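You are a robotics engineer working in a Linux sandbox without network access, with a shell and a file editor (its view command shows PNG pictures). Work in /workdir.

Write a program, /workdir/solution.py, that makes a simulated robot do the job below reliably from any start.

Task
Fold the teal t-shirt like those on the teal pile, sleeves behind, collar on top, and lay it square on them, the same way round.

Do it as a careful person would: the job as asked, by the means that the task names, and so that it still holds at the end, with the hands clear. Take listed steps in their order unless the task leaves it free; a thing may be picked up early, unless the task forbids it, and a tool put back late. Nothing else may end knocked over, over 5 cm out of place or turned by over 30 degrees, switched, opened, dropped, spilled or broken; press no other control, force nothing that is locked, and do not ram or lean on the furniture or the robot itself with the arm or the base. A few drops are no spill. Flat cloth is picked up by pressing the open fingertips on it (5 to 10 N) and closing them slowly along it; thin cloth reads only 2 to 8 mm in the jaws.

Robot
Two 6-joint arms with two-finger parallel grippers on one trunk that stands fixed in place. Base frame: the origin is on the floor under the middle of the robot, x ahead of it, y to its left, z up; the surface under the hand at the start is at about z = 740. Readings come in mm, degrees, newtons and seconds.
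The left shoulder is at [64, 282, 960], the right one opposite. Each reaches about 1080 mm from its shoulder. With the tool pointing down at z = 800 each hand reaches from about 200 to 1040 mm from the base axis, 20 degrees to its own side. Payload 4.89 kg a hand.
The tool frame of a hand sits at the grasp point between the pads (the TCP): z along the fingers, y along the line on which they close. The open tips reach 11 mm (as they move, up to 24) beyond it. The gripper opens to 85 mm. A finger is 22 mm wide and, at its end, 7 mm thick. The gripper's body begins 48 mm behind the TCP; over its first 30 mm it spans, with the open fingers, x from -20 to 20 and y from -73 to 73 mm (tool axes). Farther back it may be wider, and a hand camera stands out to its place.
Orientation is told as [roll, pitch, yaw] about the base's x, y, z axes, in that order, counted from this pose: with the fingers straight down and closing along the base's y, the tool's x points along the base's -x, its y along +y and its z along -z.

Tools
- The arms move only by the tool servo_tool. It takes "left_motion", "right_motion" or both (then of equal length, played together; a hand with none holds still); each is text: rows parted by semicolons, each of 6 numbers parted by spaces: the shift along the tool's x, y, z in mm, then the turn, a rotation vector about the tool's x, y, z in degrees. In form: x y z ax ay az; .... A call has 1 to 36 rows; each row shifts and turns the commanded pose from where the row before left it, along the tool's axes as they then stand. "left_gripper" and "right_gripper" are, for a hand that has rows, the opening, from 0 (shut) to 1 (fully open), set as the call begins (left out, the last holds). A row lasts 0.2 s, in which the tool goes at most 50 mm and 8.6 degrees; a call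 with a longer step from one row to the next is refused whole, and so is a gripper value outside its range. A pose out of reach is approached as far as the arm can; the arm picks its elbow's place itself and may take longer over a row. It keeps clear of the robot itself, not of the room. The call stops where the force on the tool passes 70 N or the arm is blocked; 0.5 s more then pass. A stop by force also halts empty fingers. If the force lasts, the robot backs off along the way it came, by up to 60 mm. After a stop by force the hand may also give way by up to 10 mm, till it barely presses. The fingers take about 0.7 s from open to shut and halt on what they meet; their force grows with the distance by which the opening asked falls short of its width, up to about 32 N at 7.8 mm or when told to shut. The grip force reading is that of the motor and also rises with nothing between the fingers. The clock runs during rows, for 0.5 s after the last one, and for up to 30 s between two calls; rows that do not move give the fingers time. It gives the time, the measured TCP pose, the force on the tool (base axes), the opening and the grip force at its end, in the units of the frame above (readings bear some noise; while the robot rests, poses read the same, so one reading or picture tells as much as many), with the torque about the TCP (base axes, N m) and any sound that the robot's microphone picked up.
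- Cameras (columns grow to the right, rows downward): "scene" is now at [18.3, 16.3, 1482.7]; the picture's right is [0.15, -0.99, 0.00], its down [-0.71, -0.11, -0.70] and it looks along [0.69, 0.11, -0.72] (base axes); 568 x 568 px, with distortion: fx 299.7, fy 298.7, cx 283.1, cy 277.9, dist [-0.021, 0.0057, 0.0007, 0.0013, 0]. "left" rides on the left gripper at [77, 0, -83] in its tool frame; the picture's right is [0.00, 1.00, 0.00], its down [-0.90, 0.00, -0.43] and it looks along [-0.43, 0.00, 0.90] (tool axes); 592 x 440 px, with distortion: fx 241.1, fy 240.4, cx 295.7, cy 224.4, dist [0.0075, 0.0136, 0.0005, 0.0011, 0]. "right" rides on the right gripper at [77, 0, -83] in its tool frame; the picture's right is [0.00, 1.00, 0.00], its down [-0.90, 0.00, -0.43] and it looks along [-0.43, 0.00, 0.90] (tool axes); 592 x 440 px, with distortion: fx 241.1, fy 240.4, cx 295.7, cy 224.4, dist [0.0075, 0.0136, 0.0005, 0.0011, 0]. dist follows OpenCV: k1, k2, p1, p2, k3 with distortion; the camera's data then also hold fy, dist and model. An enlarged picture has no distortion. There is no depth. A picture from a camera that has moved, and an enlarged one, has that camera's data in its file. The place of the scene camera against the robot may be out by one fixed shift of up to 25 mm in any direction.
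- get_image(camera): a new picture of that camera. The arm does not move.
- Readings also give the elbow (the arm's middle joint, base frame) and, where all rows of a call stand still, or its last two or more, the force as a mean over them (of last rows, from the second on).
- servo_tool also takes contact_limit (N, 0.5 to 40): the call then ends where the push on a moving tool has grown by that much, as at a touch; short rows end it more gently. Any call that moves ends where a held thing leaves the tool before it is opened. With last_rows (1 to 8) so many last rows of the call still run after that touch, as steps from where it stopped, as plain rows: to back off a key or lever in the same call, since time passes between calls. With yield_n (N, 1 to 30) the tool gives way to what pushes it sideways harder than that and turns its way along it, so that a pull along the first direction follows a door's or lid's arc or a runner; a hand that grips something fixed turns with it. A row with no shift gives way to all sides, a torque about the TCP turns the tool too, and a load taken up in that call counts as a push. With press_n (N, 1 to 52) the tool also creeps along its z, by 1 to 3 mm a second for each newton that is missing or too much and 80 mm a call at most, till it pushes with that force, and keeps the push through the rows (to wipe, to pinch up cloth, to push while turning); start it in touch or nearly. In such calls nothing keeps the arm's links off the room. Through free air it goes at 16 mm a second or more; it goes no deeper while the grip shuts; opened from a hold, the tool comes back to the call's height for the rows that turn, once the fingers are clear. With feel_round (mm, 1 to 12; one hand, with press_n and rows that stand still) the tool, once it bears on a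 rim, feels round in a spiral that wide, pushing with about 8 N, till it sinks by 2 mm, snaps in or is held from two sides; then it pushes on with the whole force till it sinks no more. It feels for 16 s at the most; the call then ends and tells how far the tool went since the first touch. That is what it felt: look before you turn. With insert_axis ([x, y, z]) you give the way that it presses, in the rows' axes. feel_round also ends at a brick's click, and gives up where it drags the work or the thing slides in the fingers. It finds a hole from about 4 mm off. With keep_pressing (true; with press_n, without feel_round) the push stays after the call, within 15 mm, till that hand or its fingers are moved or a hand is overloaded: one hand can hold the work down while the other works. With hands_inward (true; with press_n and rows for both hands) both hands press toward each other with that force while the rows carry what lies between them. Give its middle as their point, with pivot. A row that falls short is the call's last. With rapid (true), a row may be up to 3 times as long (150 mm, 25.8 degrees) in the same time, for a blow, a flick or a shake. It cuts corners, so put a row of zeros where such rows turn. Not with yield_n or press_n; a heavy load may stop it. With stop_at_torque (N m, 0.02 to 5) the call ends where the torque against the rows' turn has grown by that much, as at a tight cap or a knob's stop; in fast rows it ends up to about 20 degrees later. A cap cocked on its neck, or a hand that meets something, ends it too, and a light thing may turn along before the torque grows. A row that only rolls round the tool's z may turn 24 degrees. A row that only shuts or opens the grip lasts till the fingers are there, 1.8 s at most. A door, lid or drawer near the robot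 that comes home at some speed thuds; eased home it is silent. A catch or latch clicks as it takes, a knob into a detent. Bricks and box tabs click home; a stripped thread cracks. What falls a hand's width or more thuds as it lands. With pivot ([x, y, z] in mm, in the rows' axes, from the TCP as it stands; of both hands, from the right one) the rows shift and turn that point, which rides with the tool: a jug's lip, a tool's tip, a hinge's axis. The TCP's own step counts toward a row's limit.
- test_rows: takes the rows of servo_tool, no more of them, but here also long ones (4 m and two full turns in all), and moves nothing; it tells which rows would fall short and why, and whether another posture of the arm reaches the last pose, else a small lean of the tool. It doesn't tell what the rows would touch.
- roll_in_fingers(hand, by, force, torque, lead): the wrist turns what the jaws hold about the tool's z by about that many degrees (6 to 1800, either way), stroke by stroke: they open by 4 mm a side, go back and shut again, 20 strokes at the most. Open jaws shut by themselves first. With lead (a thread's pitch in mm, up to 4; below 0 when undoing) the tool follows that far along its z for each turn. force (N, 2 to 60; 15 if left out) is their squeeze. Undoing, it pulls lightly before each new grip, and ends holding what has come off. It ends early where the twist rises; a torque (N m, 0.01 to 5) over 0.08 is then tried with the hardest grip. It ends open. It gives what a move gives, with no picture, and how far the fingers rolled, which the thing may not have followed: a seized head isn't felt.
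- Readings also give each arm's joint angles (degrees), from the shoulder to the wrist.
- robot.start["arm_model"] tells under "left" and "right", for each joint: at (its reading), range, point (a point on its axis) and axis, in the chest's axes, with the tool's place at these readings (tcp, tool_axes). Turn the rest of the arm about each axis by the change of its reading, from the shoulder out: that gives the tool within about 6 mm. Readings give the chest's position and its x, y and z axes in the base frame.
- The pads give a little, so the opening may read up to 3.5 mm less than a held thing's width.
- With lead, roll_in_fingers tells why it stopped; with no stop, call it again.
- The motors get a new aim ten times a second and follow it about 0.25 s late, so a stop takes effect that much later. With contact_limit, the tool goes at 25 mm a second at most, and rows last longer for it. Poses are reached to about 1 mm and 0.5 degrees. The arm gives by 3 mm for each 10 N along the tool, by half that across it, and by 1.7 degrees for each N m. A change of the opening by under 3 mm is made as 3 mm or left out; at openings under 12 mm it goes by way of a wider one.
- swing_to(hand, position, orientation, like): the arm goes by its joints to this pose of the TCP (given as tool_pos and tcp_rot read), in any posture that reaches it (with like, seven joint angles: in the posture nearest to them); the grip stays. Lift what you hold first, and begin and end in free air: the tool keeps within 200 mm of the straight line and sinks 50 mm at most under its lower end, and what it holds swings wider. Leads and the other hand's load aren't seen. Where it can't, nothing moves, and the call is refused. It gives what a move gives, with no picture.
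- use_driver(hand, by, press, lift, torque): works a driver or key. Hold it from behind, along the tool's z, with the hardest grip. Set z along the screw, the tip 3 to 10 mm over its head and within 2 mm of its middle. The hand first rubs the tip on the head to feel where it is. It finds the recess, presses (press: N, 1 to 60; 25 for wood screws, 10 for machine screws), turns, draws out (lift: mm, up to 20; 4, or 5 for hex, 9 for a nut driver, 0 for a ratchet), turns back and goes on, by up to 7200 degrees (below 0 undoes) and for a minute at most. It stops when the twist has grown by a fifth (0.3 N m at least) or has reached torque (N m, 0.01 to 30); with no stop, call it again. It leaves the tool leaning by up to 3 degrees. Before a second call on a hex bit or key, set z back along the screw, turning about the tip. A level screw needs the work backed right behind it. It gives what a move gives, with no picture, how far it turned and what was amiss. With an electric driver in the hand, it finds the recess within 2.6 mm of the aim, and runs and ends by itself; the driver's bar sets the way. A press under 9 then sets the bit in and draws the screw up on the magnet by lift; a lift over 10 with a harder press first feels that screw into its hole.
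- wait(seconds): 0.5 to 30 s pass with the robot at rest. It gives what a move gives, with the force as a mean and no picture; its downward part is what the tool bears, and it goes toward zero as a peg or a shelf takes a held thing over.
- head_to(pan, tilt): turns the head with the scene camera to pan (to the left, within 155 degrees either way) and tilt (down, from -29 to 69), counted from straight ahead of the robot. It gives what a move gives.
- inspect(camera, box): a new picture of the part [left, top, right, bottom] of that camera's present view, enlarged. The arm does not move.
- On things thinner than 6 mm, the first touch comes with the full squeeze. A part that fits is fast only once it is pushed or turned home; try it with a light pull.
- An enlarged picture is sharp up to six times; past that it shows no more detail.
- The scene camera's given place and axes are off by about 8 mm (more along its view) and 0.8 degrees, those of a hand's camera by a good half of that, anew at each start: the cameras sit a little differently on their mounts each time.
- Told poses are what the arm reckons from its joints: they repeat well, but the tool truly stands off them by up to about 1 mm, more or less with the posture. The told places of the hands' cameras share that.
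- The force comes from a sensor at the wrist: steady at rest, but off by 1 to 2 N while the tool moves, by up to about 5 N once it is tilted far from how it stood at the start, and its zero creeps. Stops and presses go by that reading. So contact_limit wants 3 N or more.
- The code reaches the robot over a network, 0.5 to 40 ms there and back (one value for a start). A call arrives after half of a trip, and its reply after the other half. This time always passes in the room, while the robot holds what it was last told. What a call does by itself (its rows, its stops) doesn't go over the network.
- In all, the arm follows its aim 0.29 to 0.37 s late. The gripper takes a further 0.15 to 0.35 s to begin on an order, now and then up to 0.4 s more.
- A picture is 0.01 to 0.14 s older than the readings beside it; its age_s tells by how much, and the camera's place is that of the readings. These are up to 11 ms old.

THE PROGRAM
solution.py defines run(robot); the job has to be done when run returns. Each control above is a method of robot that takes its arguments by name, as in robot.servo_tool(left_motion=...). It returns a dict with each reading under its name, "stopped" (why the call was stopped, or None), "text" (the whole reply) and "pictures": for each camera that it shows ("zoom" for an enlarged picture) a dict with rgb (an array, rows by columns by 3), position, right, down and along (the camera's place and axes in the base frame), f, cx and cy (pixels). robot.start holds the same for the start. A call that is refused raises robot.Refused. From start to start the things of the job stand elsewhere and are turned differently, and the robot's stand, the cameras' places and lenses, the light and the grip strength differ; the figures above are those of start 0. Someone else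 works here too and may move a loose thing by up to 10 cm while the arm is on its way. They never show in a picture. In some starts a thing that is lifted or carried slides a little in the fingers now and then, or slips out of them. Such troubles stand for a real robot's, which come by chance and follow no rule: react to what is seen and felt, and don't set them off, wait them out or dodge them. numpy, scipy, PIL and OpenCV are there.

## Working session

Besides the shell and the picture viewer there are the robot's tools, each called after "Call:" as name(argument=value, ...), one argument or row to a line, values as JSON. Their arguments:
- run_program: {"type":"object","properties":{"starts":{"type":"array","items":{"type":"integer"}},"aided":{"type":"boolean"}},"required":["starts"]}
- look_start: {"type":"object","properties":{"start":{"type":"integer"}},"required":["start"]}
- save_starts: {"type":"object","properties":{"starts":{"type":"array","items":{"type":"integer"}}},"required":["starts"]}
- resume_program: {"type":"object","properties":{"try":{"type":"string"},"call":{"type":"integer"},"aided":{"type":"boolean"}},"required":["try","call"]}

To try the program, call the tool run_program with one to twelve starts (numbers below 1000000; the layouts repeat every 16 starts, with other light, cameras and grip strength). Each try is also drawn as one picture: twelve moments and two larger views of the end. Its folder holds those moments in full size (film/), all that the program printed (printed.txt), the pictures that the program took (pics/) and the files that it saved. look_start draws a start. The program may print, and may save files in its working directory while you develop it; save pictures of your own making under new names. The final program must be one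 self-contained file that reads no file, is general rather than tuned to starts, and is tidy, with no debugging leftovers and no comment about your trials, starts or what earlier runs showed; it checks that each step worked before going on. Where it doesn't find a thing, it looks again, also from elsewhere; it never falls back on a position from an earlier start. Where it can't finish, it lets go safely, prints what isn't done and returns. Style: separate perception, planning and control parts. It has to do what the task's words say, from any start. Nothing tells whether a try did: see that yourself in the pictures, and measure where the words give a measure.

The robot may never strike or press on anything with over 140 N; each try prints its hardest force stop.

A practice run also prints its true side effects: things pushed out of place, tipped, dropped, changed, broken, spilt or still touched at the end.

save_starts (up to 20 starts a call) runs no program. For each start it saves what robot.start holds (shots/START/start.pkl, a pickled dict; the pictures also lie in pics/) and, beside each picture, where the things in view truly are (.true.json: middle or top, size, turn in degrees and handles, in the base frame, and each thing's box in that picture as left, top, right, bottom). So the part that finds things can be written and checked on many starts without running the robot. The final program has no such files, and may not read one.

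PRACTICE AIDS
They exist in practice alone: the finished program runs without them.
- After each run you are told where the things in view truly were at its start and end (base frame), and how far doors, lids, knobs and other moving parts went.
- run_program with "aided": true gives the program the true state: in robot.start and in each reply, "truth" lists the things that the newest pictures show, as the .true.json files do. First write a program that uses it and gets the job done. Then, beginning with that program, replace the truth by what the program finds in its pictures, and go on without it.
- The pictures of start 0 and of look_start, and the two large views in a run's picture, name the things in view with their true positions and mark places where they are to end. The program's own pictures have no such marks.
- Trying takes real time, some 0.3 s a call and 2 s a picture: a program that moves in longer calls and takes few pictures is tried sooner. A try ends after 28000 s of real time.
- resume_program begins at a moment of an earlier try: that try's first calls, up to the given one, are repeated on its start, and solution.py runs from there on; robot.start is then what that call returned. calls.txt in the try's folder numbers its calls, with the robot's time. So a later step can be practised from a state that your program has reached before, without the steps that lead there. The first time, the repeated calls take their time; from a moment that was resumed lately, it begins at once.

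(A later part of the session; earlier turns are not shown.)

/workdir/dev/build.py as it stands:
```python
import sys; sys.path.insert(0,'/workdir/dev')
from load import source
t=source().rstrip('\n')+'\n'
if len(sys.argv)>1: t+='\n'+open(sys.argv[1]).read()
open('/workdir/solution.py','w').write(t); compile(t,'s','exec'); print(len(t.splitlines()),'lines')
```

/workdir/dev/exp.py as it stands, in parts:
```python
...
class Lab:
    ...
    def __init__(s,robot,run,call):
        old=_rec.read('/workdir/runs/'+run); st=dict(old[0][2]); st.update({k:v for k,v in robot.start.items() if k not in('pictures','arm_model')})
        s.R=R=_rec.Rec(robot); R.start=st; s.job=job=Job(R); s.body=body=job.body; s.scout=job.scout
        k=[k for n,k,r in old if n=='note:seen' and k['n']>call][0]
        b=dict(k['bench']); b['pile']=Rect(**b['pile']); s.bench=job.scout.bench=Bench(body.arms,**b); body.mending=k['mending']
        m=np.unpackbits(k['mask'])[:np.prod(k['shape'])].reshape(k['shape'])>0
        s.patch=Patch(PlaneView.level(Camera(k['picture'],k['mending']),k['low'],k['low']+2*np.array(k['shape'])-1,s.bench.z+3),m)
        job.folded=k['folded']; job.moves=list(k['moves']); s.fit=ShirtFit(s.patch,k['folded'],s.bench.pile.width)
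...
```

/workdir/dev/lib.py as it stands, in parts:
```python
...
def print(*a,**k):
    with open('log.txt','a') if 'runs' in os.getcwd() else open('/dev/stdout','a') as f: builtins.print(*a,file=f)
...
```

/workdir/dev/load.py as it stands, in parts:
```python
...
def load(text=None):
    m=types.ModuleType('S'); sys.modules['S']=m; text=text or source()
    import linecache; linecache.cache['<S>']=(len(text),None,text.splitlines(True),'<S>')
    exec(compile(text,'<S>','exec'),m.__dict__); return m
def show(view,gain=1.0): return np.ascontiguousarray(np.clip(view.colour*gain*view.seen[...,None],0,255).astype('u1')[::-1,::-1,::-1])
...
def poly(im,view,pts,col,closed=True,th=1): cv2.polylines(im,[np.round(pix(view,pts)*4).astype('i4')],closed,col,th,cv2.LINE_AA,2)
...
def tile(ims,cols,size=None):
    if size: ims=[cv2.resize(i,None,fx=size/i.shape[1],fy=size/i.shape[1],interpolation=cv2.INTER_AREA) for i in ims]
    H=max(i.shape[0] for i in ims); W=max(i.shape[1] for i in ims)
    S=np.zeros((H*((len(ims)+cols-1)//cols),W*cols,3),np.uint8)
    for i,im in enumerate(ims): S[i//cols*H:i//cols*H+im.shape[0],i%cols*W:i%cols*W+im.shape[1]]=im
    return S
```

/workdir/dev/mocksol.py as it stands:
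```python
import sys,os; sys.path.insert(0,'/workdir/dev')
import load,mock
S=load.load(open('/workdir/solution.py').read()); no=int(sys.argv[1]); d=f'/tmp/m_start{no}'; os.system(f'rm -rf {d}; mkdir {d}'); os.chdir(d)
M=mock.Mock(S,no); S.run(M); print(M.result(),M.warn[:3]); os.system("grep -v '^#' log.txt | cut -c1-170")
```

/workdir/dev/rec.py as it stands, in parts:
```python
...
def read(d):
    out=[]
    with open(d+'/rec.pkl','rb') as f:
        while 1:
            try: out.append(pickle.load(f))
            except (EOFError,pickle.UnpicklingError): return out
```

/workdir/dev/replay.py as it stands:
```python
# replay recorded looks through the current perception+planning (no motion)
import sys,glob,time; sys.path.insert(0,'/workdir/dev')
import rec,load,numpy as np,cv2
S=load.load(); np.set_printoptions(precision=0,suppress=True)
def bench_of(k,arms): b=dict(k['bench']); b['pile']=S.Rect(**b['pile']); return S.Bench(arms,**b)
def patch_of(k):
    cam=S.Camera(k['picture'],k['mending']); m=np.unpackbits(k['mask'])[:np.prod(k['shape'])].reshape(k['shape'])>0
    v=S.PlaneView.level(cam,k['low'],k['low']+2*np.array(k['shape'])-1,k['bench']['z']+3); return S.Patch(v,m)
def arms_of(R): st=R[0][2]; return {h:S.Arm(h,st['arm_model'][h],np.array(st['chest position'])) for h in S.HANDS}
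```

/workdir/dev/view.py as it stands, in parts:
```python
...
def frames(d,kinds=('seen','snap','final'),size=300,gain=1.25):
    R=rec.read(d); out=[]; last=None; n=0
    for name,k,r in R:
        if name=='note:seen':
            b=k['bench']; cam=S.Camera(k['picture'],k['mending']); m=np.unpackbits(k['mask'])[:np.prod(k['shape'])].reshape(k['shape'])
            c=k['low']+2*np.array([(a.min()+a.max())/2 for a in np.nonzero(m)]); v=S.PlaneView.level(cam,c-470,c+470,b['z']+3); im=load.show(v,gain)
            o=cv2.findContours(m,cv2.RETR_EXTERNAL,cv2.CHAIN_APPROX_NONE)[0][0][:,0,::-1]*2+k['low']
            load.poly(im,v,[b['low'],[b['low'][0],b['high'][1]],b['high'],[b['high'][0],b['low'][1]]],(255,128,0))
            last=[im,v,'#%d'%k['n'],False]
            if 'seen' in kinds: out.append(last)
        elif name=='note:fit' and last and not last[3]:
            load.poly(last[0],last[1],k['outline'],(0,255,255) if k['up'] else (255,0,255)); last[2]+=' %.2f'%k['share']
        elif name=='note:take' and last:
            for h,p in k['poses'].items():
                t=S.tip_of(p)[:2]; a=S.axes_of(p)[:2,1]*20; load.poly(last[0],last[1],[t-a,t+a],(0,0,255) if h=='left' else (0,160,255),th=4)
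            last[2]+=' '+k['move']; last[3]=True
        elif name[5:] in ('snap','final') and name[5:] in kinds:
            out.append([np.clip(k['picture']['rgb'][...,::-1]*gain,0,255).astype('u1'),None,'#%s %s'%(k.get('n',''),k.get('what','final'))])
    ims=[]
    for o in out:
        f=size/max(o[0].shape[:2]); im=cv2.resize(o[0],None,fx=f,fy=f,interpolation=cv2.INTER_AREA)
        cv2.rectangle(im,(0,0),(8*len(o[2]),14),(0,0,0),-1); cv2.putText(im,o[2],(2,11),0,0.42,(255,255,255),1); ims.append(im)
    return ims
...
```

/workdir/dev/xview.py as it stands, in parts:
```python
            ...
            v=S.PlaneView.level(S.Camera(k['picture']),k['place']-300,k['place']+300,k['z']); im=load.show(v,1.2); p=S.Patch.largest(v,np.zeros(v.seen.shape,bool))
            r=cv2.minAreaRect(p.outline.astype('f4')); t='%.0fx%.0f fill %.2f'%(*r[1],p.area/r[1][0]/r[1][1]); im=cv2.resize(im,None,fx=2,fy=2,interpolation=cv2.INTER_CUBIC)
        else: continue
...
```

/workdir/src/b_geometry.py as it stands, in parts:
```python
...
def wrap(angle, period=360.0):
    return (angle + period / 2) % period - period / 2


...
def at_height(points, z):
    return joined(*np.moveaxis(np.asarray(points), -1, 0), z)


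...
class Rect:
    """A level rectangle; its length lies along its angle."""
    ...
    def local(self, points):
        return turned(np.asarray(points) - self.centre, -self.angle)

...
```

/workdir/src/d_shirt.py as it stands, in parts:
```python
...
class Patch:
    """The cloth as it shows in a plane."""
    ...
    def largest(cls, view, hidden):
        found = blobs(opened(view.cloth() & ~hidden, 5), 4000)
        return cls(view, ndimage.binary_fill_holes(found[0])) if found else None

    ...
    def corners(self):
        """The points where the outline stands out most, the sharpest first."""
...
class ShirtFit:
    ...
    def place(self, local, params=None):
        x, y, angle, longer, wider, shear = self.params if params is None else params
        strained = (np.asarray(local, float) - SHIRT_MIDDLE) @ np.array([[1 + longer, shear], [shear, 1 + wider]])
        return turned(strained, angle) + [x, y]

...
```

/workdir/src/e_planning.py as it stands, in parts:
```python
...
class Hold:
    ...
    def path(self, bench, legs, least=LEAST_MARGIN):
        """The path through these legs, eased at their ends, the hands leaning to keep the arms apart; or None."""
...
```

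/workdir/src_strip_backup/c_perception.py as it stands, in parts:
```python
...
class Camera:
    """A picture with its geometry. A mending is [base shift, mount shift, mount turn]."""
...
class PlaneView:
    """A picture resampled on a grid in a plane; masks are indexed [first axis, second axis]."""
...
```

```bash
cd /workdir; echo "LIMIT=3900; SNAPS=('down','taut')" > /tmp/v.py; cat dev/trail.py /tmp/v.py > /tmp/t.py; python3 dev/build.py /tmp/t.py; OMP_NUM_THREADS=1 timeout 250 python3 dev/mocksol.py 1 2>&1 | tail -25
```

```text
1842 lines
MOVE apex
TROUBLE the fingers caught no cloth
PILE [ 588. -440.] [-10.1 396.  287.5 775.8 740. ]
FIT share 0.40 up 1 area 201 [564.44, 122.08, 275.8, -0.06, -0.09, 0.07]
MOVE apex
FIT share 0.46 up 0 area 245 [287.29, 22.61, 182.42, -0.06, -0.09, -0.05]
PILE [ 588. -439.] [-10.  395.2 286.9 775.8 740. ]
FIT share 0.48 up 1 area 257 [593.4, 72.01, 180.04, -0.06, -0.04, -0.03]
NONE plan_edge
MOVE apex
FIT share 0.67 up 0 area 266 [232.13, -6.69, 173.41, 0.02, -0.01, 0.0]
PILE [ 589. -439.] [-10.  396.  287.4 775.8 740. ]
FIT share 0.68 up 1 area 276 [586.78, 71.22, 173.88, -0.03, -0.0, -0.01]
WAYS [(-1, 'r', 3103, [0, 0]), (1, 'r', 4091, [0, 0]), (-1, 'l', 6690, [-75, 207]), (1, 'l', 7007, [-85, 235])]
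MOVE across
PILE [ 589. -440.] [-10.  396.  288.1 775.8 740. ]
FIT share 0.86 up 1 area 193 [598.44, 180.76, 249.4, 0.01, -0.01, -0.0]
WAYS [(-1, 'r', 3100, [0, 0]), (1, 'r', 4106, [0, 0]), (-1, 'l', 6697, [-75, 207]), (1, 'l', 7023, [-86, 235])]
FLAWS {'too long': 10, 'too short': 5, 'askew': 10, 'gathered': 2, 'hem out': 4}
MOVE stack
FINAL {'sticking out': np.float64(34.0), 'off the middle': np.float64(48.0)}
MOVES ['one corner', 'ends', 'shoulder and shoulder', 'apex', 'across', 'stack', 'one corner', 'ends', 'apex', 'shoulder and shoulder', 'hem and shoulder', 'hem and shoul
Not done: the shirt on the pile is sticking out.
Not done: the shirt on the pile is off the middle.
x -226..206 y -156..117 neck [183.  21.] pile moved 0 []
```

Call:
run_program(
  starts=[48,49,50,51,52,53,54,55,56,57,58,59],
  aided=true,
)

```text
start 48: the program ran to its end; ended at 240 s after 156 calls; force stops 0; side effects: none; picture: runs/018_start48/film.png
truly, at the start (base frame, mm): teal t-shirt middle [597.0, -36.0, 781.0], its own corners (two of the hem, then the upper outer ends) [[460.0, 6.0, 742.0], [596.0, -17.0, 741.0], [512.0, -114.0, 743.0], [526.0, 42.0, 741.0]], the middle of its top edge [737.0, -44.0, 749.0], 13% lying open; folded teal t-shirt middle [565.0, -487.0, 769.0], turned -86.0 degrees; folded teal t-shirt middle [568.0, -480.0, 749.0], turned -89.0 degrees
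truly, at the end (base frame, mm): teal t-shirt middle [543.0, -477.0, 791.0], its own corners (two of the hem, then the upper outer ends) [[674.0, -425.0, 781.0], [673.0, -530.0, 781.0], [597.0, -462.0, 787.0], [601.0, -494.0, 780.0]], the middle of its top edge [727.0, -476.0, 781.0], 30% lying open; folded teal t-shirt middle [557.0, -476.0, 769.0], turned -88.0 degrees

start 49: the program ran to its end; ended at 219 s after 138 calls; force stops 0; side effects: none; picture: runs/018_start49/film.png
truly, at the start (base frame, mm): teal t-shirt middle [447.0, 52.0, 781.0], its own corners (two of the hem, then the upper outer ends) [[306.0, 73.0, 742.0], [444.0, 70.0, 741.0], [375.0, -38.0, 743.0], [366.0, 119.0, 741.0]], the middle of its top edge [587.0, 66.0, 749.0], 13% lying open; folded teal t-shirt middle [575.0, -436.0, 769.0], turned -100.0 degrees; folded teal t-shirt middle [579.0, -433.0, 749.0], turned -102.0 degrees
truly, at the end (base frame, mm): teal t-shirt middle [561.0, -434.0, 791.0], its own corners (two of the hem, then the upper outer ends) [[689.0, -421.0, 781.0], [671.0, -528.0, 792.0], [614.0, -456.0, 799.0], [617.0, -434.0, 780.0]], the middle of its top edge [740.0, -471.0, 781.0], 30% lying open; folded teal t-shirt middle [575.0, -436.0, 769.0], turned -100.0 degrees; folded teal t-shirt middle [579.0, -433.0, 749.0], turned -102.0 degrees

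start 50: the program ran to its end; ended at 416 s after 252 calls; force stops 0; side effects: staff pile was pushed out of place; staff shirt is still touched; picture: runs/018_start50/film.png
truly, at the start (base frame, mm): teal t-shirt middle [765.0, -89.0, 781.0], its own corners (two of the hem, then the upper outer ends) [[640.0, -20.0, 742.0], [769.0, -71.0, 741.0], [665.0, -148.0, 743.0], [712.0, 2.0, 741.0]], the middle of its top edge [901.0, -125.0, 749.0], 13% lying open; folded teal t-shirt middle [762.0, -591.0, 769.0], turned -103.0 degrees; folded teal t-shirt middle [766.0, -584.0, 749.0], turned -106.0 degrees
truly, at the end (base frame, mm): teal t-shirt middle [679.0, -375.0, 792.0], its own corners (two of the hem, then the upper outer ends) [[811.0, -377.0, 781.0], [797.0, -462.0, 782.0], [748.0, -344.0, 790.0], [717.0, -396.0, 780.0]], the middle of its top edge [857.0, -412.0, 781.0], 28% lying open; folded teal t-shirt middle [695.0, -374.0, 769.0], turned -102.0 degrees; folded teal t-shirt middle [705.0, -378.0, 749.0], turned -104.0 degrees

start 51: the program ran to its end; ended at 378 s after 218 calls; force stops 0; side effects: staff shirt is still touched; picture: runs/018_start51/film.png
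truly, at the start (base frame, mm): teal t-shirt middle [625.0, -256.0, 781.0], its own corners (two of the hem, then the upper outer ends) [[491.0, -208.0, 742.0], [626.0, -237.0, 741.0], [537.0, -330.0, 743.0], [559.0, -175.0, 741.0]], the middle of its top edge [765.0, -270.0, 749.0], 13% lying open; folded teal t-shirt middle [710.0, -571.0, 769.0], turned -91.0 degrees; folded teal t-shirt middle [715.0, -569.0, 749.0], turned -94.0 degrees
truly, at the end (base frame, mm): teal t-shirt middle [699.0, 14.0, 1163.0], its own corners (two of the hem, then the upper outer ends) [[743.0, 140.0, 973.0], [720.0, 39.0, 773.0], [721.0, -166.0, 1018.0], [662.0, 137.0, 1365.0]], the middle of its top edge [697.0, -140.0, 1395.0], 12% lying open

start 52: the program ran to its end; ended at 414 s after 247 calls; force stops 0; side effects: staff shirt is still touched; picture: runs/018_start52/film.png
truly, at the start (base frame, mm): teal t-shirt middle [707.0, -155.0, 781.0], its own corners (two of the hem, then the upper outer ends) [[599.0, -61.0, 742.0], [715.0, -138.0, 741.0], [598.0, -192.0, 743.0], [675.0, -55.0, 741.0]], the middle of its top edge [832.0, -219.0, 749.0], 13% lying open; folded teal t-shirt middle [714.0, -523.0, 769.0], turned -110.0 degrees; folded teal t-shirt middle [717.0, -511.0, 749.0], turned -112.0 degrees
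truly, at the end (base frame, mm): teal t-shirt middle [650.0, 159.0, 746.0], its own corners (two of the hem, then the upper outer ends) [[846.0, 340.0, 742.0], [672.0, -103.0, 744.0], [582.0, -122.0, 741.0], [789.0, 394.0, 748.0]], the middle of its top edge [822.0, 105.0, 742.0], 52% lying open

start 53: the program ran to its end; ended at 350 s after 211 calls; force stops 0; side effects: none; picture: runs/018_start53/film.png
truly, at the start (base frame, mm): teal t-shirt middle [731.0, -188.0, 781.0], its own corners (two of the hem, then the upper outer ends) [[589.0, -203.0, 742.0], [724.0, -171.0, 741.0], [684.0, -293.0, 743.0], [636.0, -144.0, 741.0]], the middle of its top edge [863.0, -139.0, 749.0], 13% lying open
truly, at the end (base frame, mm): teal t-shirt middle [811.0, -533.0, 792.0], its own corners (two of the hem, then the upper outer ends) [[958.0, -489.0, 781.0], [988.0, -591.0, 780.0], [852.0, -485.0, 789.0], [857.0, -539.0, 780.0]], the middle of its top edge [980.0, -525.0, 784.0], 28% lying open

start 54: the program ran to its end; ended at 364 s after 220 calls; force stops 0; side effects: staff pile was pushed out of place; staff shirt is still touched; picture: runs/018_start54/film.png
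truly, at the start (base frame, mm): teal t-shirt middle [713.0, -66.0, 781.0], its own corners (two of the hem, then the upper outer ends) [[592.0, 10.0, 742.0], [717.0, -48.0, 741.0], [610.0, -119.0, 743.0], [665.0, 28.0, 741.0]], the middle of its top edge [846.0, -110.0, 749.0], 13% lying open; folded teal t-shirt middle [684.0, -452.0, 769.0], turned -69.0 degrees; folded teal t-shirt middle [683.0, -452.0, 749.0], turned -72.0 degrees
truly, at the end (base frame, mm): teal t-shirt middle [694.0, 211.0, 1244.0], its own corners (two of the hem, then the upper outer ends) [[672.0, -103.0, 1437.0], [744.0, 190.0, 1210.0], [691.0, 530.0, 1444.0], [687.0, 66.0, 953.0]], the middle of its top edge [704.0, 407.0, 1105.0], 18% lying open

start 55: the program ran to its end; ended at 410 s after 245 calls; force stops 0; side effects: staff pile was pushed out of place; staff shirt is still touched; picture: runs/018_start55/film.png
truly, at the start (base frame, mm): teal t-shirt middle [690.0, 13.0, 781.0], its own corners (two of the hem, then the upper outer ends) [[550.0, 43.0, 742.0], [688.0, 31.0, 741.0], [612.0, -72.0, 743.0], [613.0, 84.0, 741.0]], the middle of its top edge [830.0, 18.0, 749.0], 13% lying open; folded teal t-shirt middle [721.0, -487.0, 769.0], turned -92.0 degrees; folded teal t-shirt middle [726.0, -486.0, 749.0], turned -94.0 degrees
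truly, at the end (base frame, mm): teal t-shirt middle [703.0, 235.0, 749.0], its own corners (two of the hem, then the upper outer ends) [[685.0, 55.0, 755.0], [750.0, -47.0, 758.0], [970.0, 464.0, 772.0], [362.0, 274.0, 738.0]], the middle of its top edge [669.0, 474.0, 742.0], 65% lying open; folded teal t-shirt middle [689.0, -399.0, 769.0], turned -91.0 degrees; folded teal t-shirt middle [696.0, -402.0, 749.0], turned -93.0 degrees

start 56: the program ran to its end; ended at 252 s after 156 calls; force stops 0; side effects: none; picture: runs/018_start56/film.png
truly, at the start (base frame, mm): teal t-shirt middle [669.0, 1.0, 781.0], its own corners (two of the hem, then the upper outer ends) [[528.0, 26.0, 742.0], [667.0, 19.0, 741.0], [594.0, -87.0, 743.0], [590.0, 70.0, 741.0]], the middle of its top edge [809.0, 10.0, 749.0], 13% lying open
truly, at the end (base frame, mm): teal t-shirt middle [697.0, -564.0, 790.0], its own corners (two of the hem, then the upper outer ends) [[844.0, -524.0, 781.0], [840.0, -613.0, 780.0], [755.0, -520.0, 789.0], [756.0, -577.0, 780.0]], the middle of its top edge [877.0, -557.0, 781.0], 28% lying open

start 57: the program ran to its end; ended at 416 s after 240 calls; force stops 0; side effects: staff pile was pushed out of place; staff shirt is still touched; picture: runs/018_start57/film.png
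truly, at the start (base frame, mm): teal t-shirt middle [440.0, 232.0, 781.0], its own corners (two of the hem, then the upper outer ends) [[298.0, 217.0, 742.0], [433.0, 249.0, 741.0], [393.0, 127.0, 743.0], [345.0, 276.0, 741.0]], the middle of its top edge [572.0, 280.0, 749.0], 13% lying open; folded teal t-shirt middle [480.0, -151.0, 769.0], turned -84.0 degrees; folded teal t-shirt middle [483.0, -141.0, 749.0], turned -86.0 degrees
truly, at the end (base frame, mm): teal t-shirt middle [690.0, 287.0, 1217.0], its own corners (two of the hem, then the upper outer ends) [[673.0, -38.0, 1423.0], [738.0, -29.0, 1004.0], [729.0, 486.0, 953.0], [687.0, 442.0, 1313.0]], the middle of its top edge [673.0, 476.0, 1284.0], 16% lying open

start 58: the program ran to its end; ended at 400 s after 227 calls; force stops 0; side effects: staff pile was pushed out of place; staff shirt is still touched; picture: runs/018_start58/film.png
truly, at the start (base frame, mm): teal t-shirt middle [509.0, 290.0, 781.0], its own corners (two of the hem, then the upper outer ends) [[369.0, 317.0, 742.0], [507.0, 309.0, 741.0], [433.0, 203.0, 743.0], [431.0, 360.0, 741.0]], the middle of its top edge [650.0, 297.0, 749.0], 13% lying open; folded teal t-shirt middle [428.0, -34.0, 769.0], turned -97.0 degrees; folded teal t-shirt middle [432.0, -34.0, 749.0], turned -100.0 degrees
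truly, at the end (base frame, mm): teal t-shirt middle [512.0, 269.0, 748.0], its own corners (two of the hem, then the upper outer ends) [[643.0, 467.0, 742.0], [643.0, 31.0, 749.0], [589.0, 134.0, 745.0], [592.0, 560.0, 766.0]], the middle of its top edge [701.0, 257.0, 742.0], 46% lying open; folded teal t-shirt middle [430.0, -257.0, 749.0], turned -98.0 degrees; folded teal t-shirt middle [426.0, -253.0, 769.0], turned -96.0 degrees

start 59: the program ran to its end; ended at 411 s after 259 calls; force stops 0; side effects: staff pile was pushed out of place; staff shirt is still touched; picture: runs/018_start59/film.png
truly, at the start (base frame, mm): teal t-shirt middle [700.0, -1.0, 781.0], its own corners (two of the hem, then the upper outer ends) [[560.0, 29.0, 742.0], [698.0, 17.0, 741.0], [622.0, -86.0, 743.0], [623.0, 70.0, 741.0]], the middle of its top edge [841.0, 4.0, 749.0], 13% lying open; folded teal t-shirt middle [652.0, -544.0, 769.0], turned -78.0 degrees; folded teal t-shirt middle [654.0, -534.0, 749.0], turned -81.0 degrees
truly, at the end (base frame, mm): teal t-shirt middle [679.0, 230.0, 1189.0], its own corners (two of the hem, then the upper outer ends) [[758.0, 208.0, 898.0], [706.0, 228.0, 906.0], [706.0, 303.0, 1243.0], [666.0, 176.0, 1161.0]], the middle of its top edge [643.0, 202.0, 1364.0], 8% lying open
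```

```bash
cd /workdir; for d in runs/018_*; do echo "== $d"; grep -E '^(MOVES|FLAWS|FINAL|TROUBLE|NONE|TIME|Trace|REFUSED)' $d/log.txt | sed 's/np.float64//g; s/too //g' | cut -c1-260; done
```

```text
== runs/018_start48
FLAWS {'long': -8, 'short': 8, 'askew': 0, 'gathered': 0, 'hem out': 5}
FLAWS {'long': -6, 'short': 12, 'askew': 4, 'gathered': 0, 'hem out': 7}
FINAL {'sticking out': (19.0), 'off the middle': (19.0)}
MOVES ['one corner', 'ends', 'shoulder and shoulder', 'across', 'push', 'stack']
== runs/018_start49
FLAWS {'long': -6, 'short': 10, 'askew': 3, 'gathered': -7, 'hem out': 5}
FINAL {'sticking out': (17.0), 'off the middle': (20.0)}
MOVES ['one corner', 'ends', 'shoulder and shoulder', 'across', 'stack']
== runs/018_start50
FLAWS {'long': -16, 'short': 20, 'askew': 3, 'gathered': -4, 'hem out': 3}
NONE plan_edge
NONE plan_edge
NONE plan_halving
FLAWS {'long': -4, 'short': 10, 'askew': 4, 'gathered': -6, 'hem out': 3}
FLAWS {'long': 8, 'short': 3, 'askew': 8, 'gathered': -5, 'hem out': 3}
TIME UP
MOVES ['one corner', 'ends', 'apex', 'across', 'ends', 'hem and hem', 'shoulder and shoulder', 'apex', 'hem and shoulder', 'across', 'push', 'stack']
== runs/018_start51
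NONE plan_edge
NONE plan_edge
FLAWS {'long': 5, 'short': 20, 'askew': 17, 'gathered': -4, 'hem out': 6}
TROUBLE the fingers caught no cloth
FLAWS {'long': -9, 'short': 20, 'askew': 8, 'gathered': -7, 'hem out': 7}
TIME UP
MOVES ['one corner', 'ends', 'apex', 'hem and cuff', 'shoulder and shoulder', 'apex', 'across', 'shoulder and shoulder', 'trouble', 'shoulder and shoulder', 'apex', 'apex']
== runs/018_start52
NONE plan_edge
NONE plan_edge
TROUBLE the fingers caught no cloth
NONE plan_edge
FLAWS {'long': 33, 'short': 52, 'askew': 60, 'gathered': -2, 'hem out': 32}
NONE plan_edge
NONE plan_edge
FLAWS {'long': -5, 'short': 28, 'askew': 16, 'gathered': -3, 'hem out': -9}
NONE plan_edge
NONE plan_edge
TIME UP
MOVES ['one corner', 'ends', 'apex', 'apex', 'trouble', 'apex', 'across', 'ends', 'apex', 'across', 'ends', 'apex', 'across']
== runs/018_start53
TROUBLE the cloth slipped out of the fingers
FLAWS {'long': -8, 'short': 18, 'askew': 7, 'gathered': -2, 'hem out': 3}
FLAWS {'long': 1, 'short': 6, 'askew': 5, 'gathered': -3, 'hem out': 3}
FINAL {'sticking out': (18.0), 'off the middle': (19.0)}
MOVES ['one corner', 'ends', 'apex', 'trouble', 'one corner', 'ends', 'apex', 'across', 'push', 'stack']
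== runs/018_start54
FLAWS {'long': 18, 'short': -8, 'askew': 7, 'gathered': -8, 'hem out': -1}
NONE plan_edge
FLAWS {'long': -2, 'short': 21, 'askew': 13, 'gathered': -2, 'hem out': 12}
FLAWS {'long': -6, 'short': 24, 'askew': 13, 'gathered': -1, 'hem out': 11}
TIME UP
MOVES ['one corner', 'ends', 'apex', 'across', 'one corner', 'ends', 'shoulder and shoulder', 'across', 'push', 'shoulder and shoulder', 'apex']
== runs/018_start55
TROUBLE the cloth slipped out of the fingers
FLAWS {'long': 7, 'short': -3, 'askew': 3, 'gathered': -5, 'hem out': 4}
FLAWS {'long': 7, 'short': -3, 'askew': 3, 'gathered': -5, 'hem out': 4}
FINAL {'sticking out': (26.0), 'off the middle': (13.0)}
TIME UP
MOVES ['one corner', 'ends', 'shoulder and shoulder', 'across', 'trouble', 'across', 'push', 'stack', 'one corner', 'ends', 'apex', 'apex', 'apex']
== runs/018_start56
FLAWS {'long': -6, 'short': 8, 'askew': 1, 'gathered': -3, 'hem out': 5}
NONE plan_stack
FLAWS {'long': -9, 'short': 11, 'askew': 1, 'gathered': -3, 'hem out': 4}
FINAL {'sticking out': (20.0), 'off the middle': (8.0)}
MOVES ['one corner', 'ends', 'hem and shoulder', 'across', 'push', 'stack']
== runs/018_start57
FLAWS {'long': 7, 'short': 6, 'askew': 9, 'gathered': -6, 'hem out': 6}
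NONE plan_stack
FINAL {'sticking out': (30.0), 'off the middle': (9.0)}
NONE plan_edge
NONE plan_edge
TIME UP
MOVES ['one corner', 'ends', 'shoulder and shoulder', 'across', 'stack', 'one corner', 'ends', 'apex', 'hem and shoulder', 'apex', 'apex']
== runs/018_start58
FLAWS {'long': 1, 'short': 38, 'askew': 27, 'gathered': 3, 'hem out': 6}
FLAWS {'long': 4, 'short': 17, 'askew': 15, 'gathered': 7, 'hem out': 4}
NONE plan_stack
NONE plan_stack
TIME UP
MOVES ['one corner', 'ends', 'hem and shoulder', 'across', 'shoulder and shoulder', 'apex', 'apex', 'shoulder and shoulder', 'hem and shoulder', 'across', 'across']
== runs/018_start59
FLAWS {'long': -11, 'short': 13, 'askew': 1, 'gathered': -5, 'hem out': 2}
NONE plan_stack
FLAWS {'long': -14, 'short': 15, 'askew': 1, 'gathered': -5, 'hem out': 1}
NONE plan_stack
FINAL {'sticking out': (23.0), 'off the middle': (10.0)}
FLAWS {'long': -1, 'short': 4, 'askew': 2, 'gathered': 1, 'hem out': 6}
FINAL {'sticking out': (31.0), 'off the middle': (14.0)}
TIME UP
MOVES ['one corner', 'ends', 'shoulder and shoulder', 'across', 'push', 'stack', 'one corner', 'ends', 'hem and shoulder', 'across', 'stack', 'one corner']
```

```bash
cd /workdir; python3 dev/view.py $(ls -d runs/018_* | xargs -n1 basename | paste -sd,) final : 300
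```

```text
17
```

View /tmp/o.png

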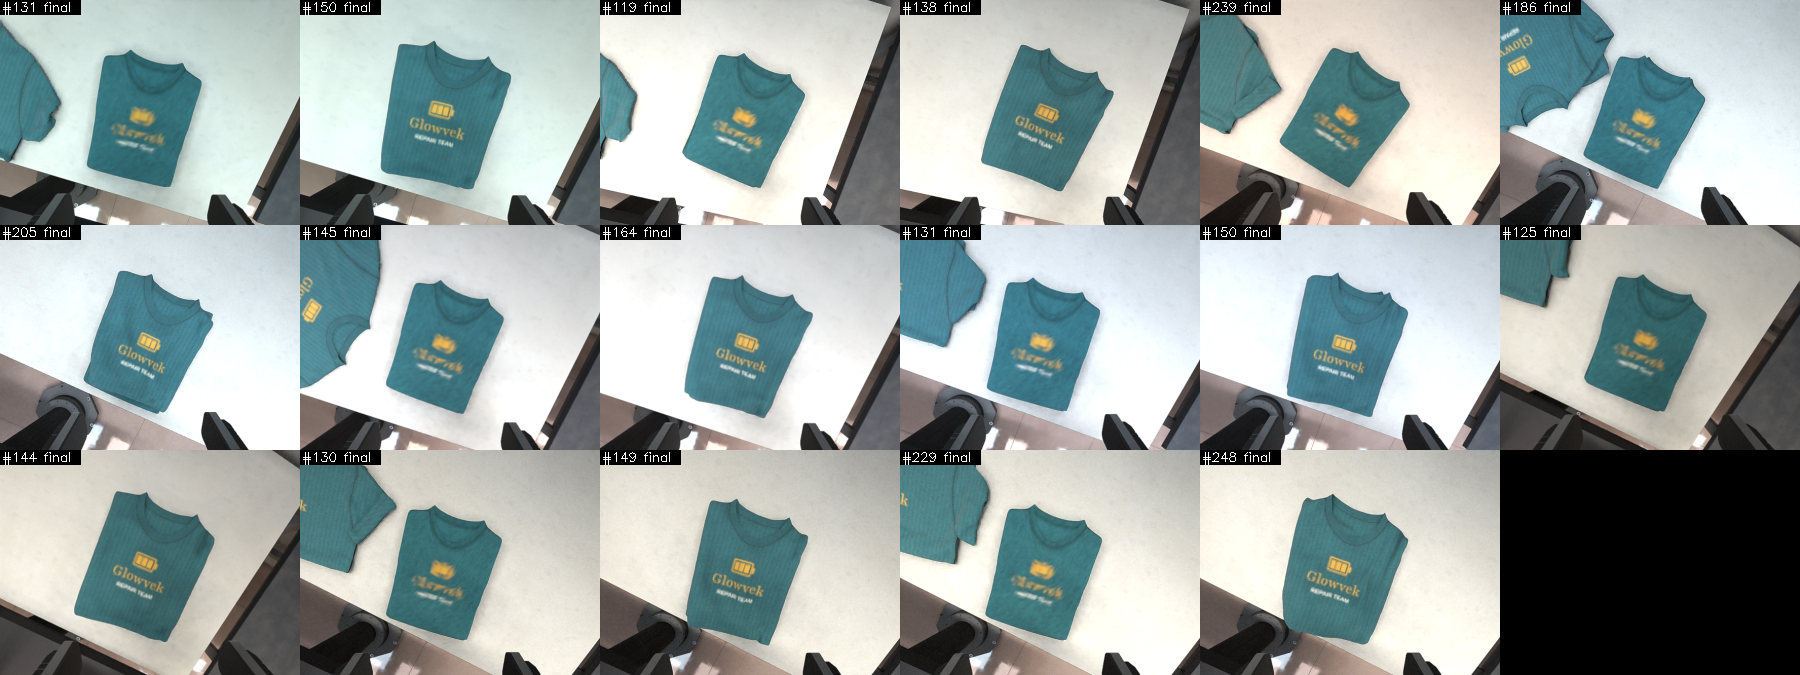

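```bash
cd /workdir; cat > dev/finals.py <<'E'
# finals.py run_glob : rectified top views of the loaded pile with the true slab drawn in
import sys; sys.path.insert(0,'/workdir/dev')
from replay import *
ims=[]
for d in sorted(sum((glob.glob('/workdir/runs/'+g) for g in sys.argv[1].split(',')),[])):
    R=rec.read(d); arms=arms_of(R); F=[k for n,k,r in R if n=='note:final']; takes=[k for n,k,r in R if n=='note:take' and k['move']=='stack']
    for bare,loaded,tk in zip(F[::2],F[1::2],takes):
        b=bench_of(loaded,arms); slabs=[t for t in (bare['truth'] or []) if t['name'].startswith('folded')]
        if slabs: t=max(slabs,key=lambda t:t['centre'][2]); T=S.Rect(np.array(t['centre'][:2],float),S.wrap(t['yaw']+90,180),372,286)
        else: T=S.Rect(b.pile.centre,b.pile.angle,372,286)
        out=[]
        for k,z in ((bare,b.pile_top-8),(loaded,b.pile_top+8)):
            cam=S.Camera(k['picture']); v=S.PlaneView(cam,(-260,-220),(260,220),lambda g:S.at_height(T.place(g),z)); p=S.Patch.largest(v,np.abs(v.grid[...,1])>(165 if k is bare else 215)); o=p.outline
            out.append((v,p,[o[:,0].min(),o[:,0].max(),o[:,1].min(),o[:,1].max()]))
        sh=[t for t in (loaded['truth'] or []) if t['name']=='teal t-shirt']
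        ch=min(tk['poses'],key=lambda h:0) 
        print(d[-7:],'est',T.local(b.pile.centre),'%.1f'%(b.pile.angle-T.angle),'%.0fx%.0f'%(b.pile.length,b.pile.width),'bare',np.array(out[0][2]),out[0][1].logo,'loaded',np.array(out[1][2]),out[1][1].logo,
              *(['mid',T.local(sh[0]['centre'][:2]),'neck',T.local(sh[0]['neck'][:2]),np.array(sh[0].get('size',0)),sh[0].get('yaw')] if sh else []))
        v,p,_=out[1]; im=load.show(v,1.3); load.poly(im,v,S.Rect(np.zeros(2),0,372,286).corners(),(0,0,255)); load.poly(im,v,out[0][1].outline,(0,255,255))
        im=cv2.resize(im,None,fx=2,fy=2); cv2.putText(im,d[-7:],(3,14),0,.5,(0,0,0),1); ims.append(im)
cv2.imwrite('/tmp/o.png',load.tile(ims,4 if len(ims)<9 else 6,None if len(ims)<9 else 310))
E
python3 dev/finals.py '018_*'; python3 - <<'E'
import sys; sys.path.insert(0,'/workdir/dev')
import rec
R=rec.read('/workdir/runs/018_start48'); F=[k for n,k,r in R if n=='note:final']; print(F[-1]['truth'])
E
```

```text
start48 est [-4.  2.] -0.9 360x272 bare [-172.  184. -138.  142.] [21.  5.] loaded [-180.  196. -154.  158.] [36. 11.] mid [-14.   3.] neck [169.  -6.] 0 None
start49 est [-5.  3.] -1.1 359x278 bare [-184.  170. -136.  142.] [8. 5.] loaded [-194.  180. -148.  146.] [22.  6.] mid [-14.  -0.] neck [169.  -6.] 0 None
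start53 est [0. 0.] 0.0 347x270 bare [-176.  172. -136.  140.] [11.  6.] loaded [-172.  184. -150.  146.] [21. -6.] mid [-1. -4.] neck [166. -11.] 0 None
start55 est [0. 0.] 0.0 353x272 bare [-176.  176. -138.  138.] [15.  2.] loaded [-196.  184. -150.  144.] [20. -5.] mid [-13.  -4.] neck [172.  -0.] 0 None
start56 est [-1. -3.] -1.0 358x272 bare [-170.  180. -134.  138.] [18.  4.] loaded [-178.  182. -154.  134.] [15. -7.] mid [-18.  -9.] neck [161. -13.] 0 None
start57 est [-3.  1.] -1.8 362x277 bare [-178.  186. -142.  140.] [20.  2.] loaded [-196.  194. -158.  158.] [27.  4.] mid [-23.  -1.] neck [167.  -8.] 0 None
start59 est [-4. -0.] -0.2 361x271 bare [-186.  174. -140.  142.] [9. 3.] loaded [-204.  178. -148.  138.] [16.  3.] mid [-19.  -7.] neck [166.  -4.] 0 None
start59 est [-4. -0.] -0.3 361x271 bare [-186.  174. -140.  142.] [10.  3.] loaded [-212.  186. -148.  160.] [15. 15.] mid [-22.   5.] neck [176.   9.] 0 None
[{'name': 'teal t-shirt', 'centre': [526.0, -387.0, 791.0], 'corners': [[382.0, -538.0, 801.0], [701.0, -528.0, 795.0], [687.0, -225.0, 787.0], [357.0, -271.0, 816.0]], 'top_z': 833.0, 'own_corners': [[655.0, -331.0, 781.0], [656.0, -437.0, 781.0], [579.0, -370.0, 787.0], [584.0, -402.0, 780.0]], 'lies_open': 0.3, 'neck': [709.0, -383.0, 781.0]}, {'name': 'folded teal t-shirt', 'centre': [540.0, -389.0, 769.0], 'size': [286.0, 372.0, 20.0], 'yaw': -86.0, 'tilt': 0, 'foot_top_z': [760.0, 779.0]}, {'name': 'folded teal t-shirt', 'centre': [545.0, -386.0, 749.0], 'size': [286.0, 372.0, 20.0], 'yaw': -88.0, 'tilt': 0, 'foot_top_z': [736.0, 762.0]}]
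```

View /tmp/o.png

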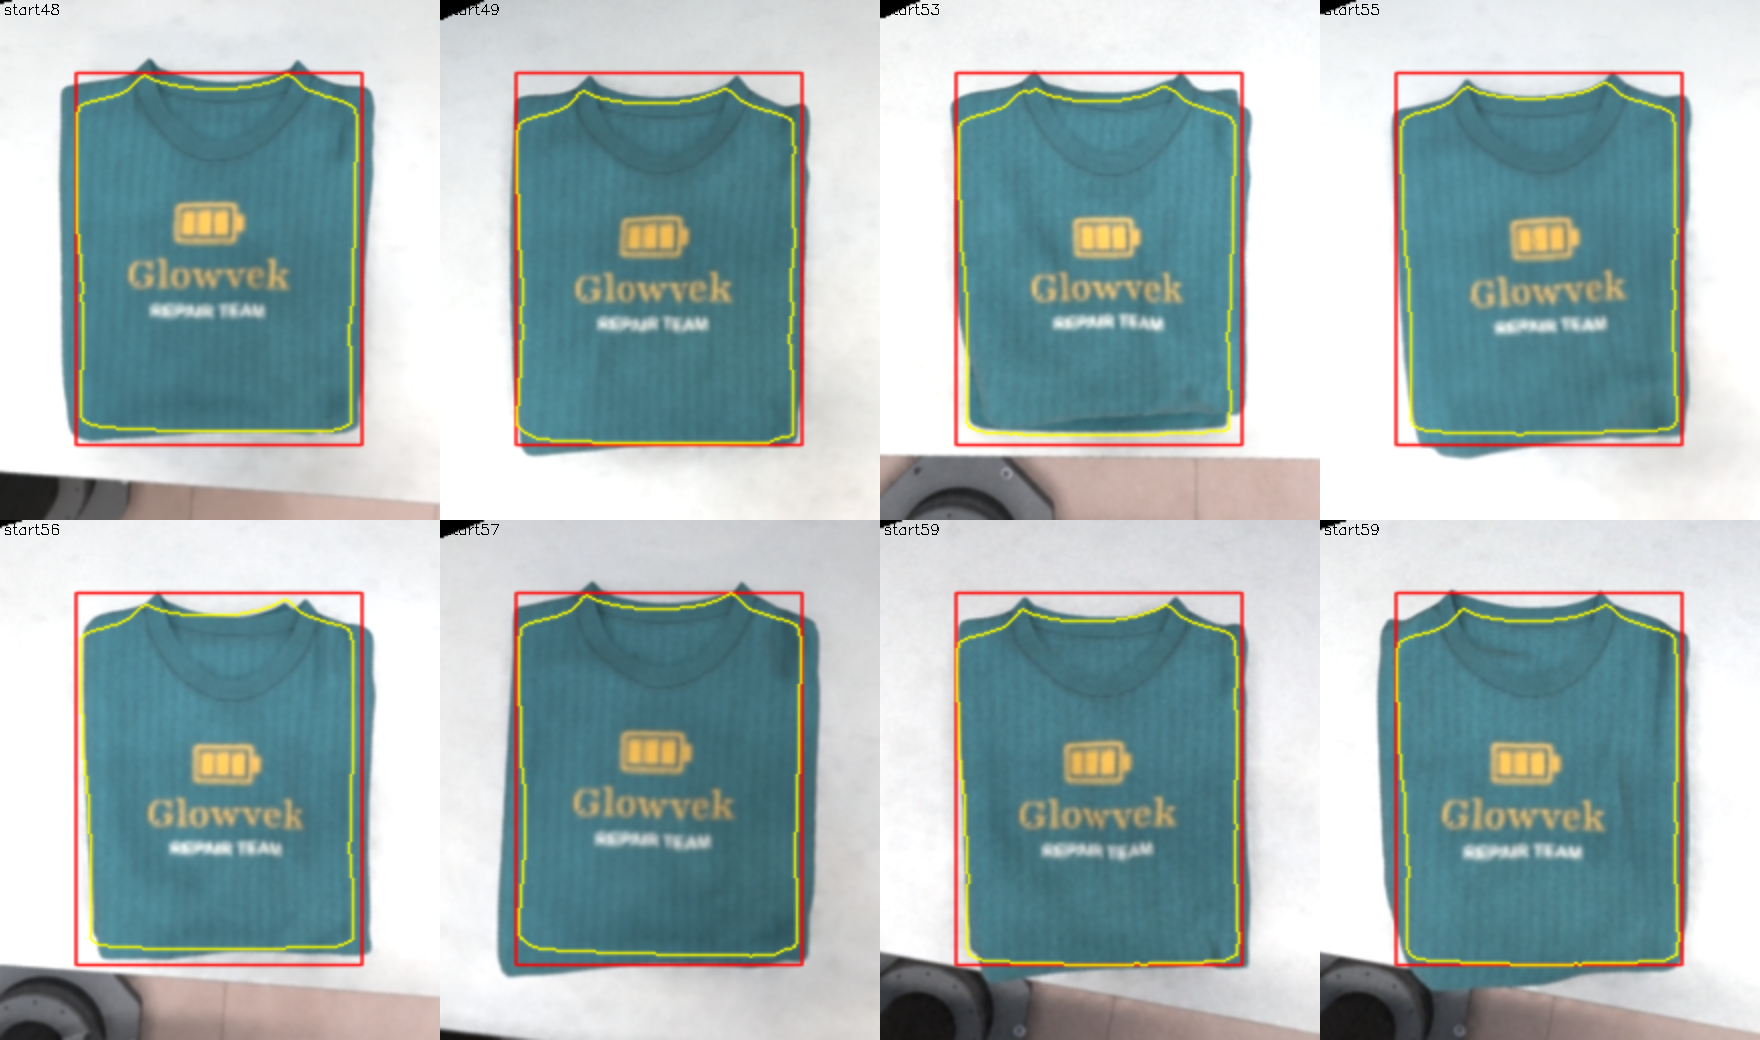

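View /workdir/runs/018_start48/film.png

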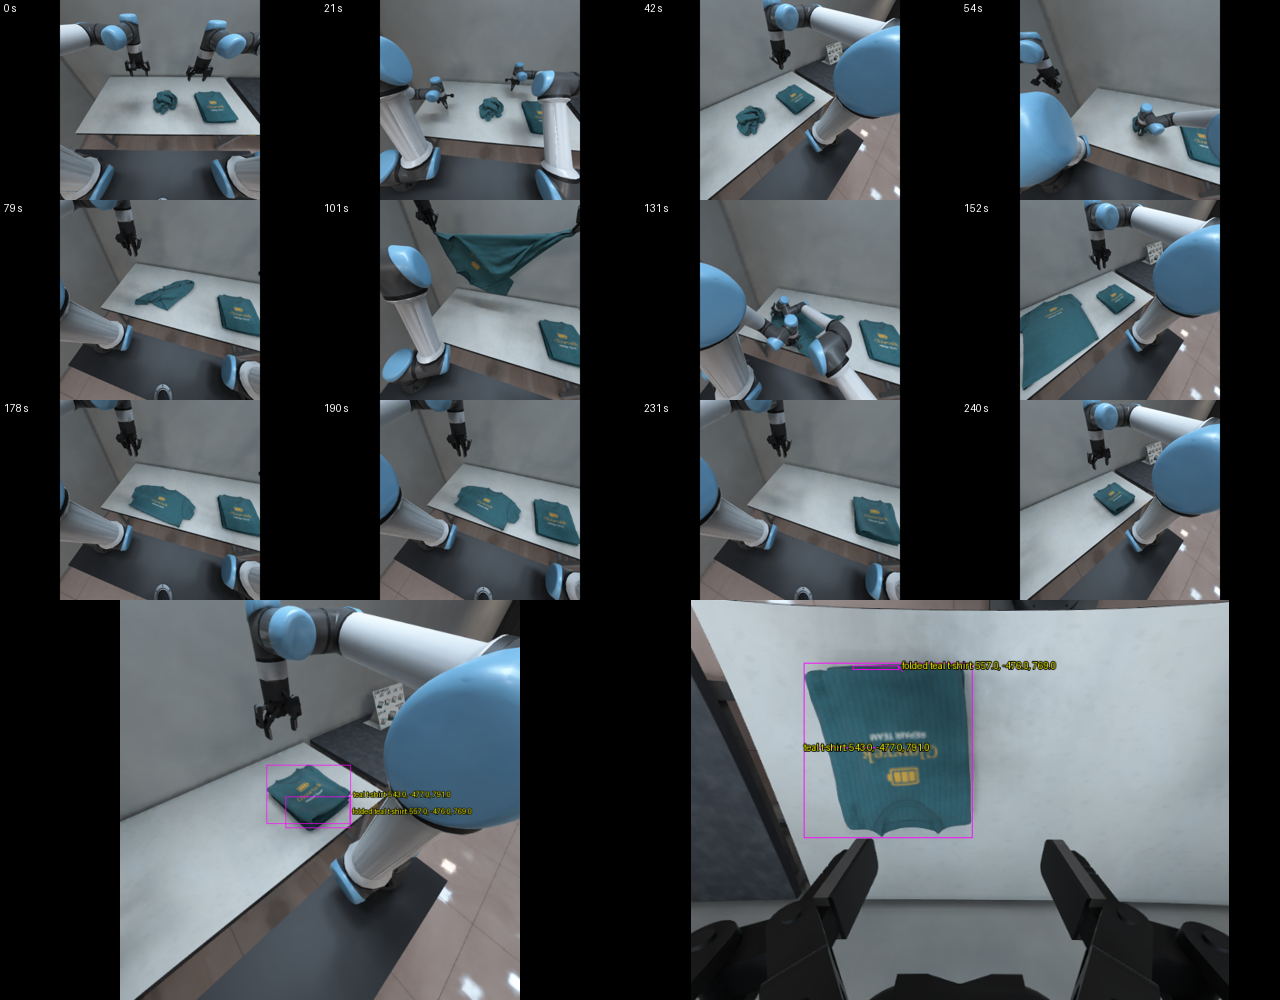

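```bash
cd /workdir; python3 dev/view.py 018_start50,018_start51,018_start52 seen : 226; grep -h -E '^(FIT|MOVE |NONE)' runs/018_start52/log.txt | cut -c1-90 | head -50
```

```text
35
FIT share 0.11 up 0 area 57 [585.27, -288.11, 191.5, -0.06, -0.09, 0.02]
MOVE one corner
FIT share 0.20 up 0 area 98 [535.6, 36.16, 314.81, -0.06, -0.09, -0.07]
MOVE ends
FIT share 0.58 up 0 area 201 [54.05, -32.33, 242.41, 0.01, -0.07, 0.05]
FIT share 0.46 up 1 area 187 [567.73, 63.49, 239.85, -0.06, -0.09, 0.05]
NONE plan_edge
MOVE apex
FIT share 0.57 up 0 area 253 [345.57, 12.91, -0.93, -0.02, -0.09, 0.02]
FIT share 0.55 up 1 area 239 [592.62, 174.97, 259.25, -0.06, -0.09, -0.05]
NONE plan_edge
MOVE apex
FIT share 0.55 up 1 area 241 [591.13, 176.25, 259.34, -0.06, -0.09, -0.03]
NONE plan_edge
MOVE apex
FIT share 0.64 up 0 area 280 [294.45, -33.5, 351.89, -0.04, -0.06, 0.04]
FIT share 0.68 up 1 area 273 [714.17, -4.22, -0.87, -0.06, -0.05, 0.0]
MOVE across
FIT share 0.64 up 1 area 160 [680.13, 91.47, 173.08, -0.06, -0.04, -0.07]
NONE plan_edge
MOVE ends
FIT share 0.48 up 0 area 221 [220.78, 2.83, 276.13, -0.02, -0.07, -0.04]
FIT share 0.46 up 0 area 194 [510.7, 143.14, 194.82, -0.06, -0.05, -0.01]
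NONE plan_edge
MOVE apex
FIT share 0.58 up 0 area 283 [336.72, -9.56, -0.49, 0.01, -0.09, -0.02]
FIT share 0.79 up 1 area 279 [606.59, 155.43, 256.4, -0.06, -0.06, -0.02]
MOVE across
FIT share 0.74 up 1 area 174 [434.28, 106.83, 357.37, -0.04, -0.03, -0.01]
NONE plan_edge
MOVE ends
FIT share 0.60 up 0 area 261 [175.96, -18.29, 177.81, -0.05, -0.01, -0.01]
FIT share 0.56 up 0 area 278 [718.85, 84.99, 363.01, -0.06, 0.02, -0.01]
NONE plan_edge
MOVE apex
FIT share 0.76 up 0 area 283 [226.92, 5.06, 84.2, -0.06, -0.07, 0.03]
FIT share 0.89 up 1 area 328 [672.24, 60.58, 80.99, -0.02, 0.01, 0.01]
MOVE across
```

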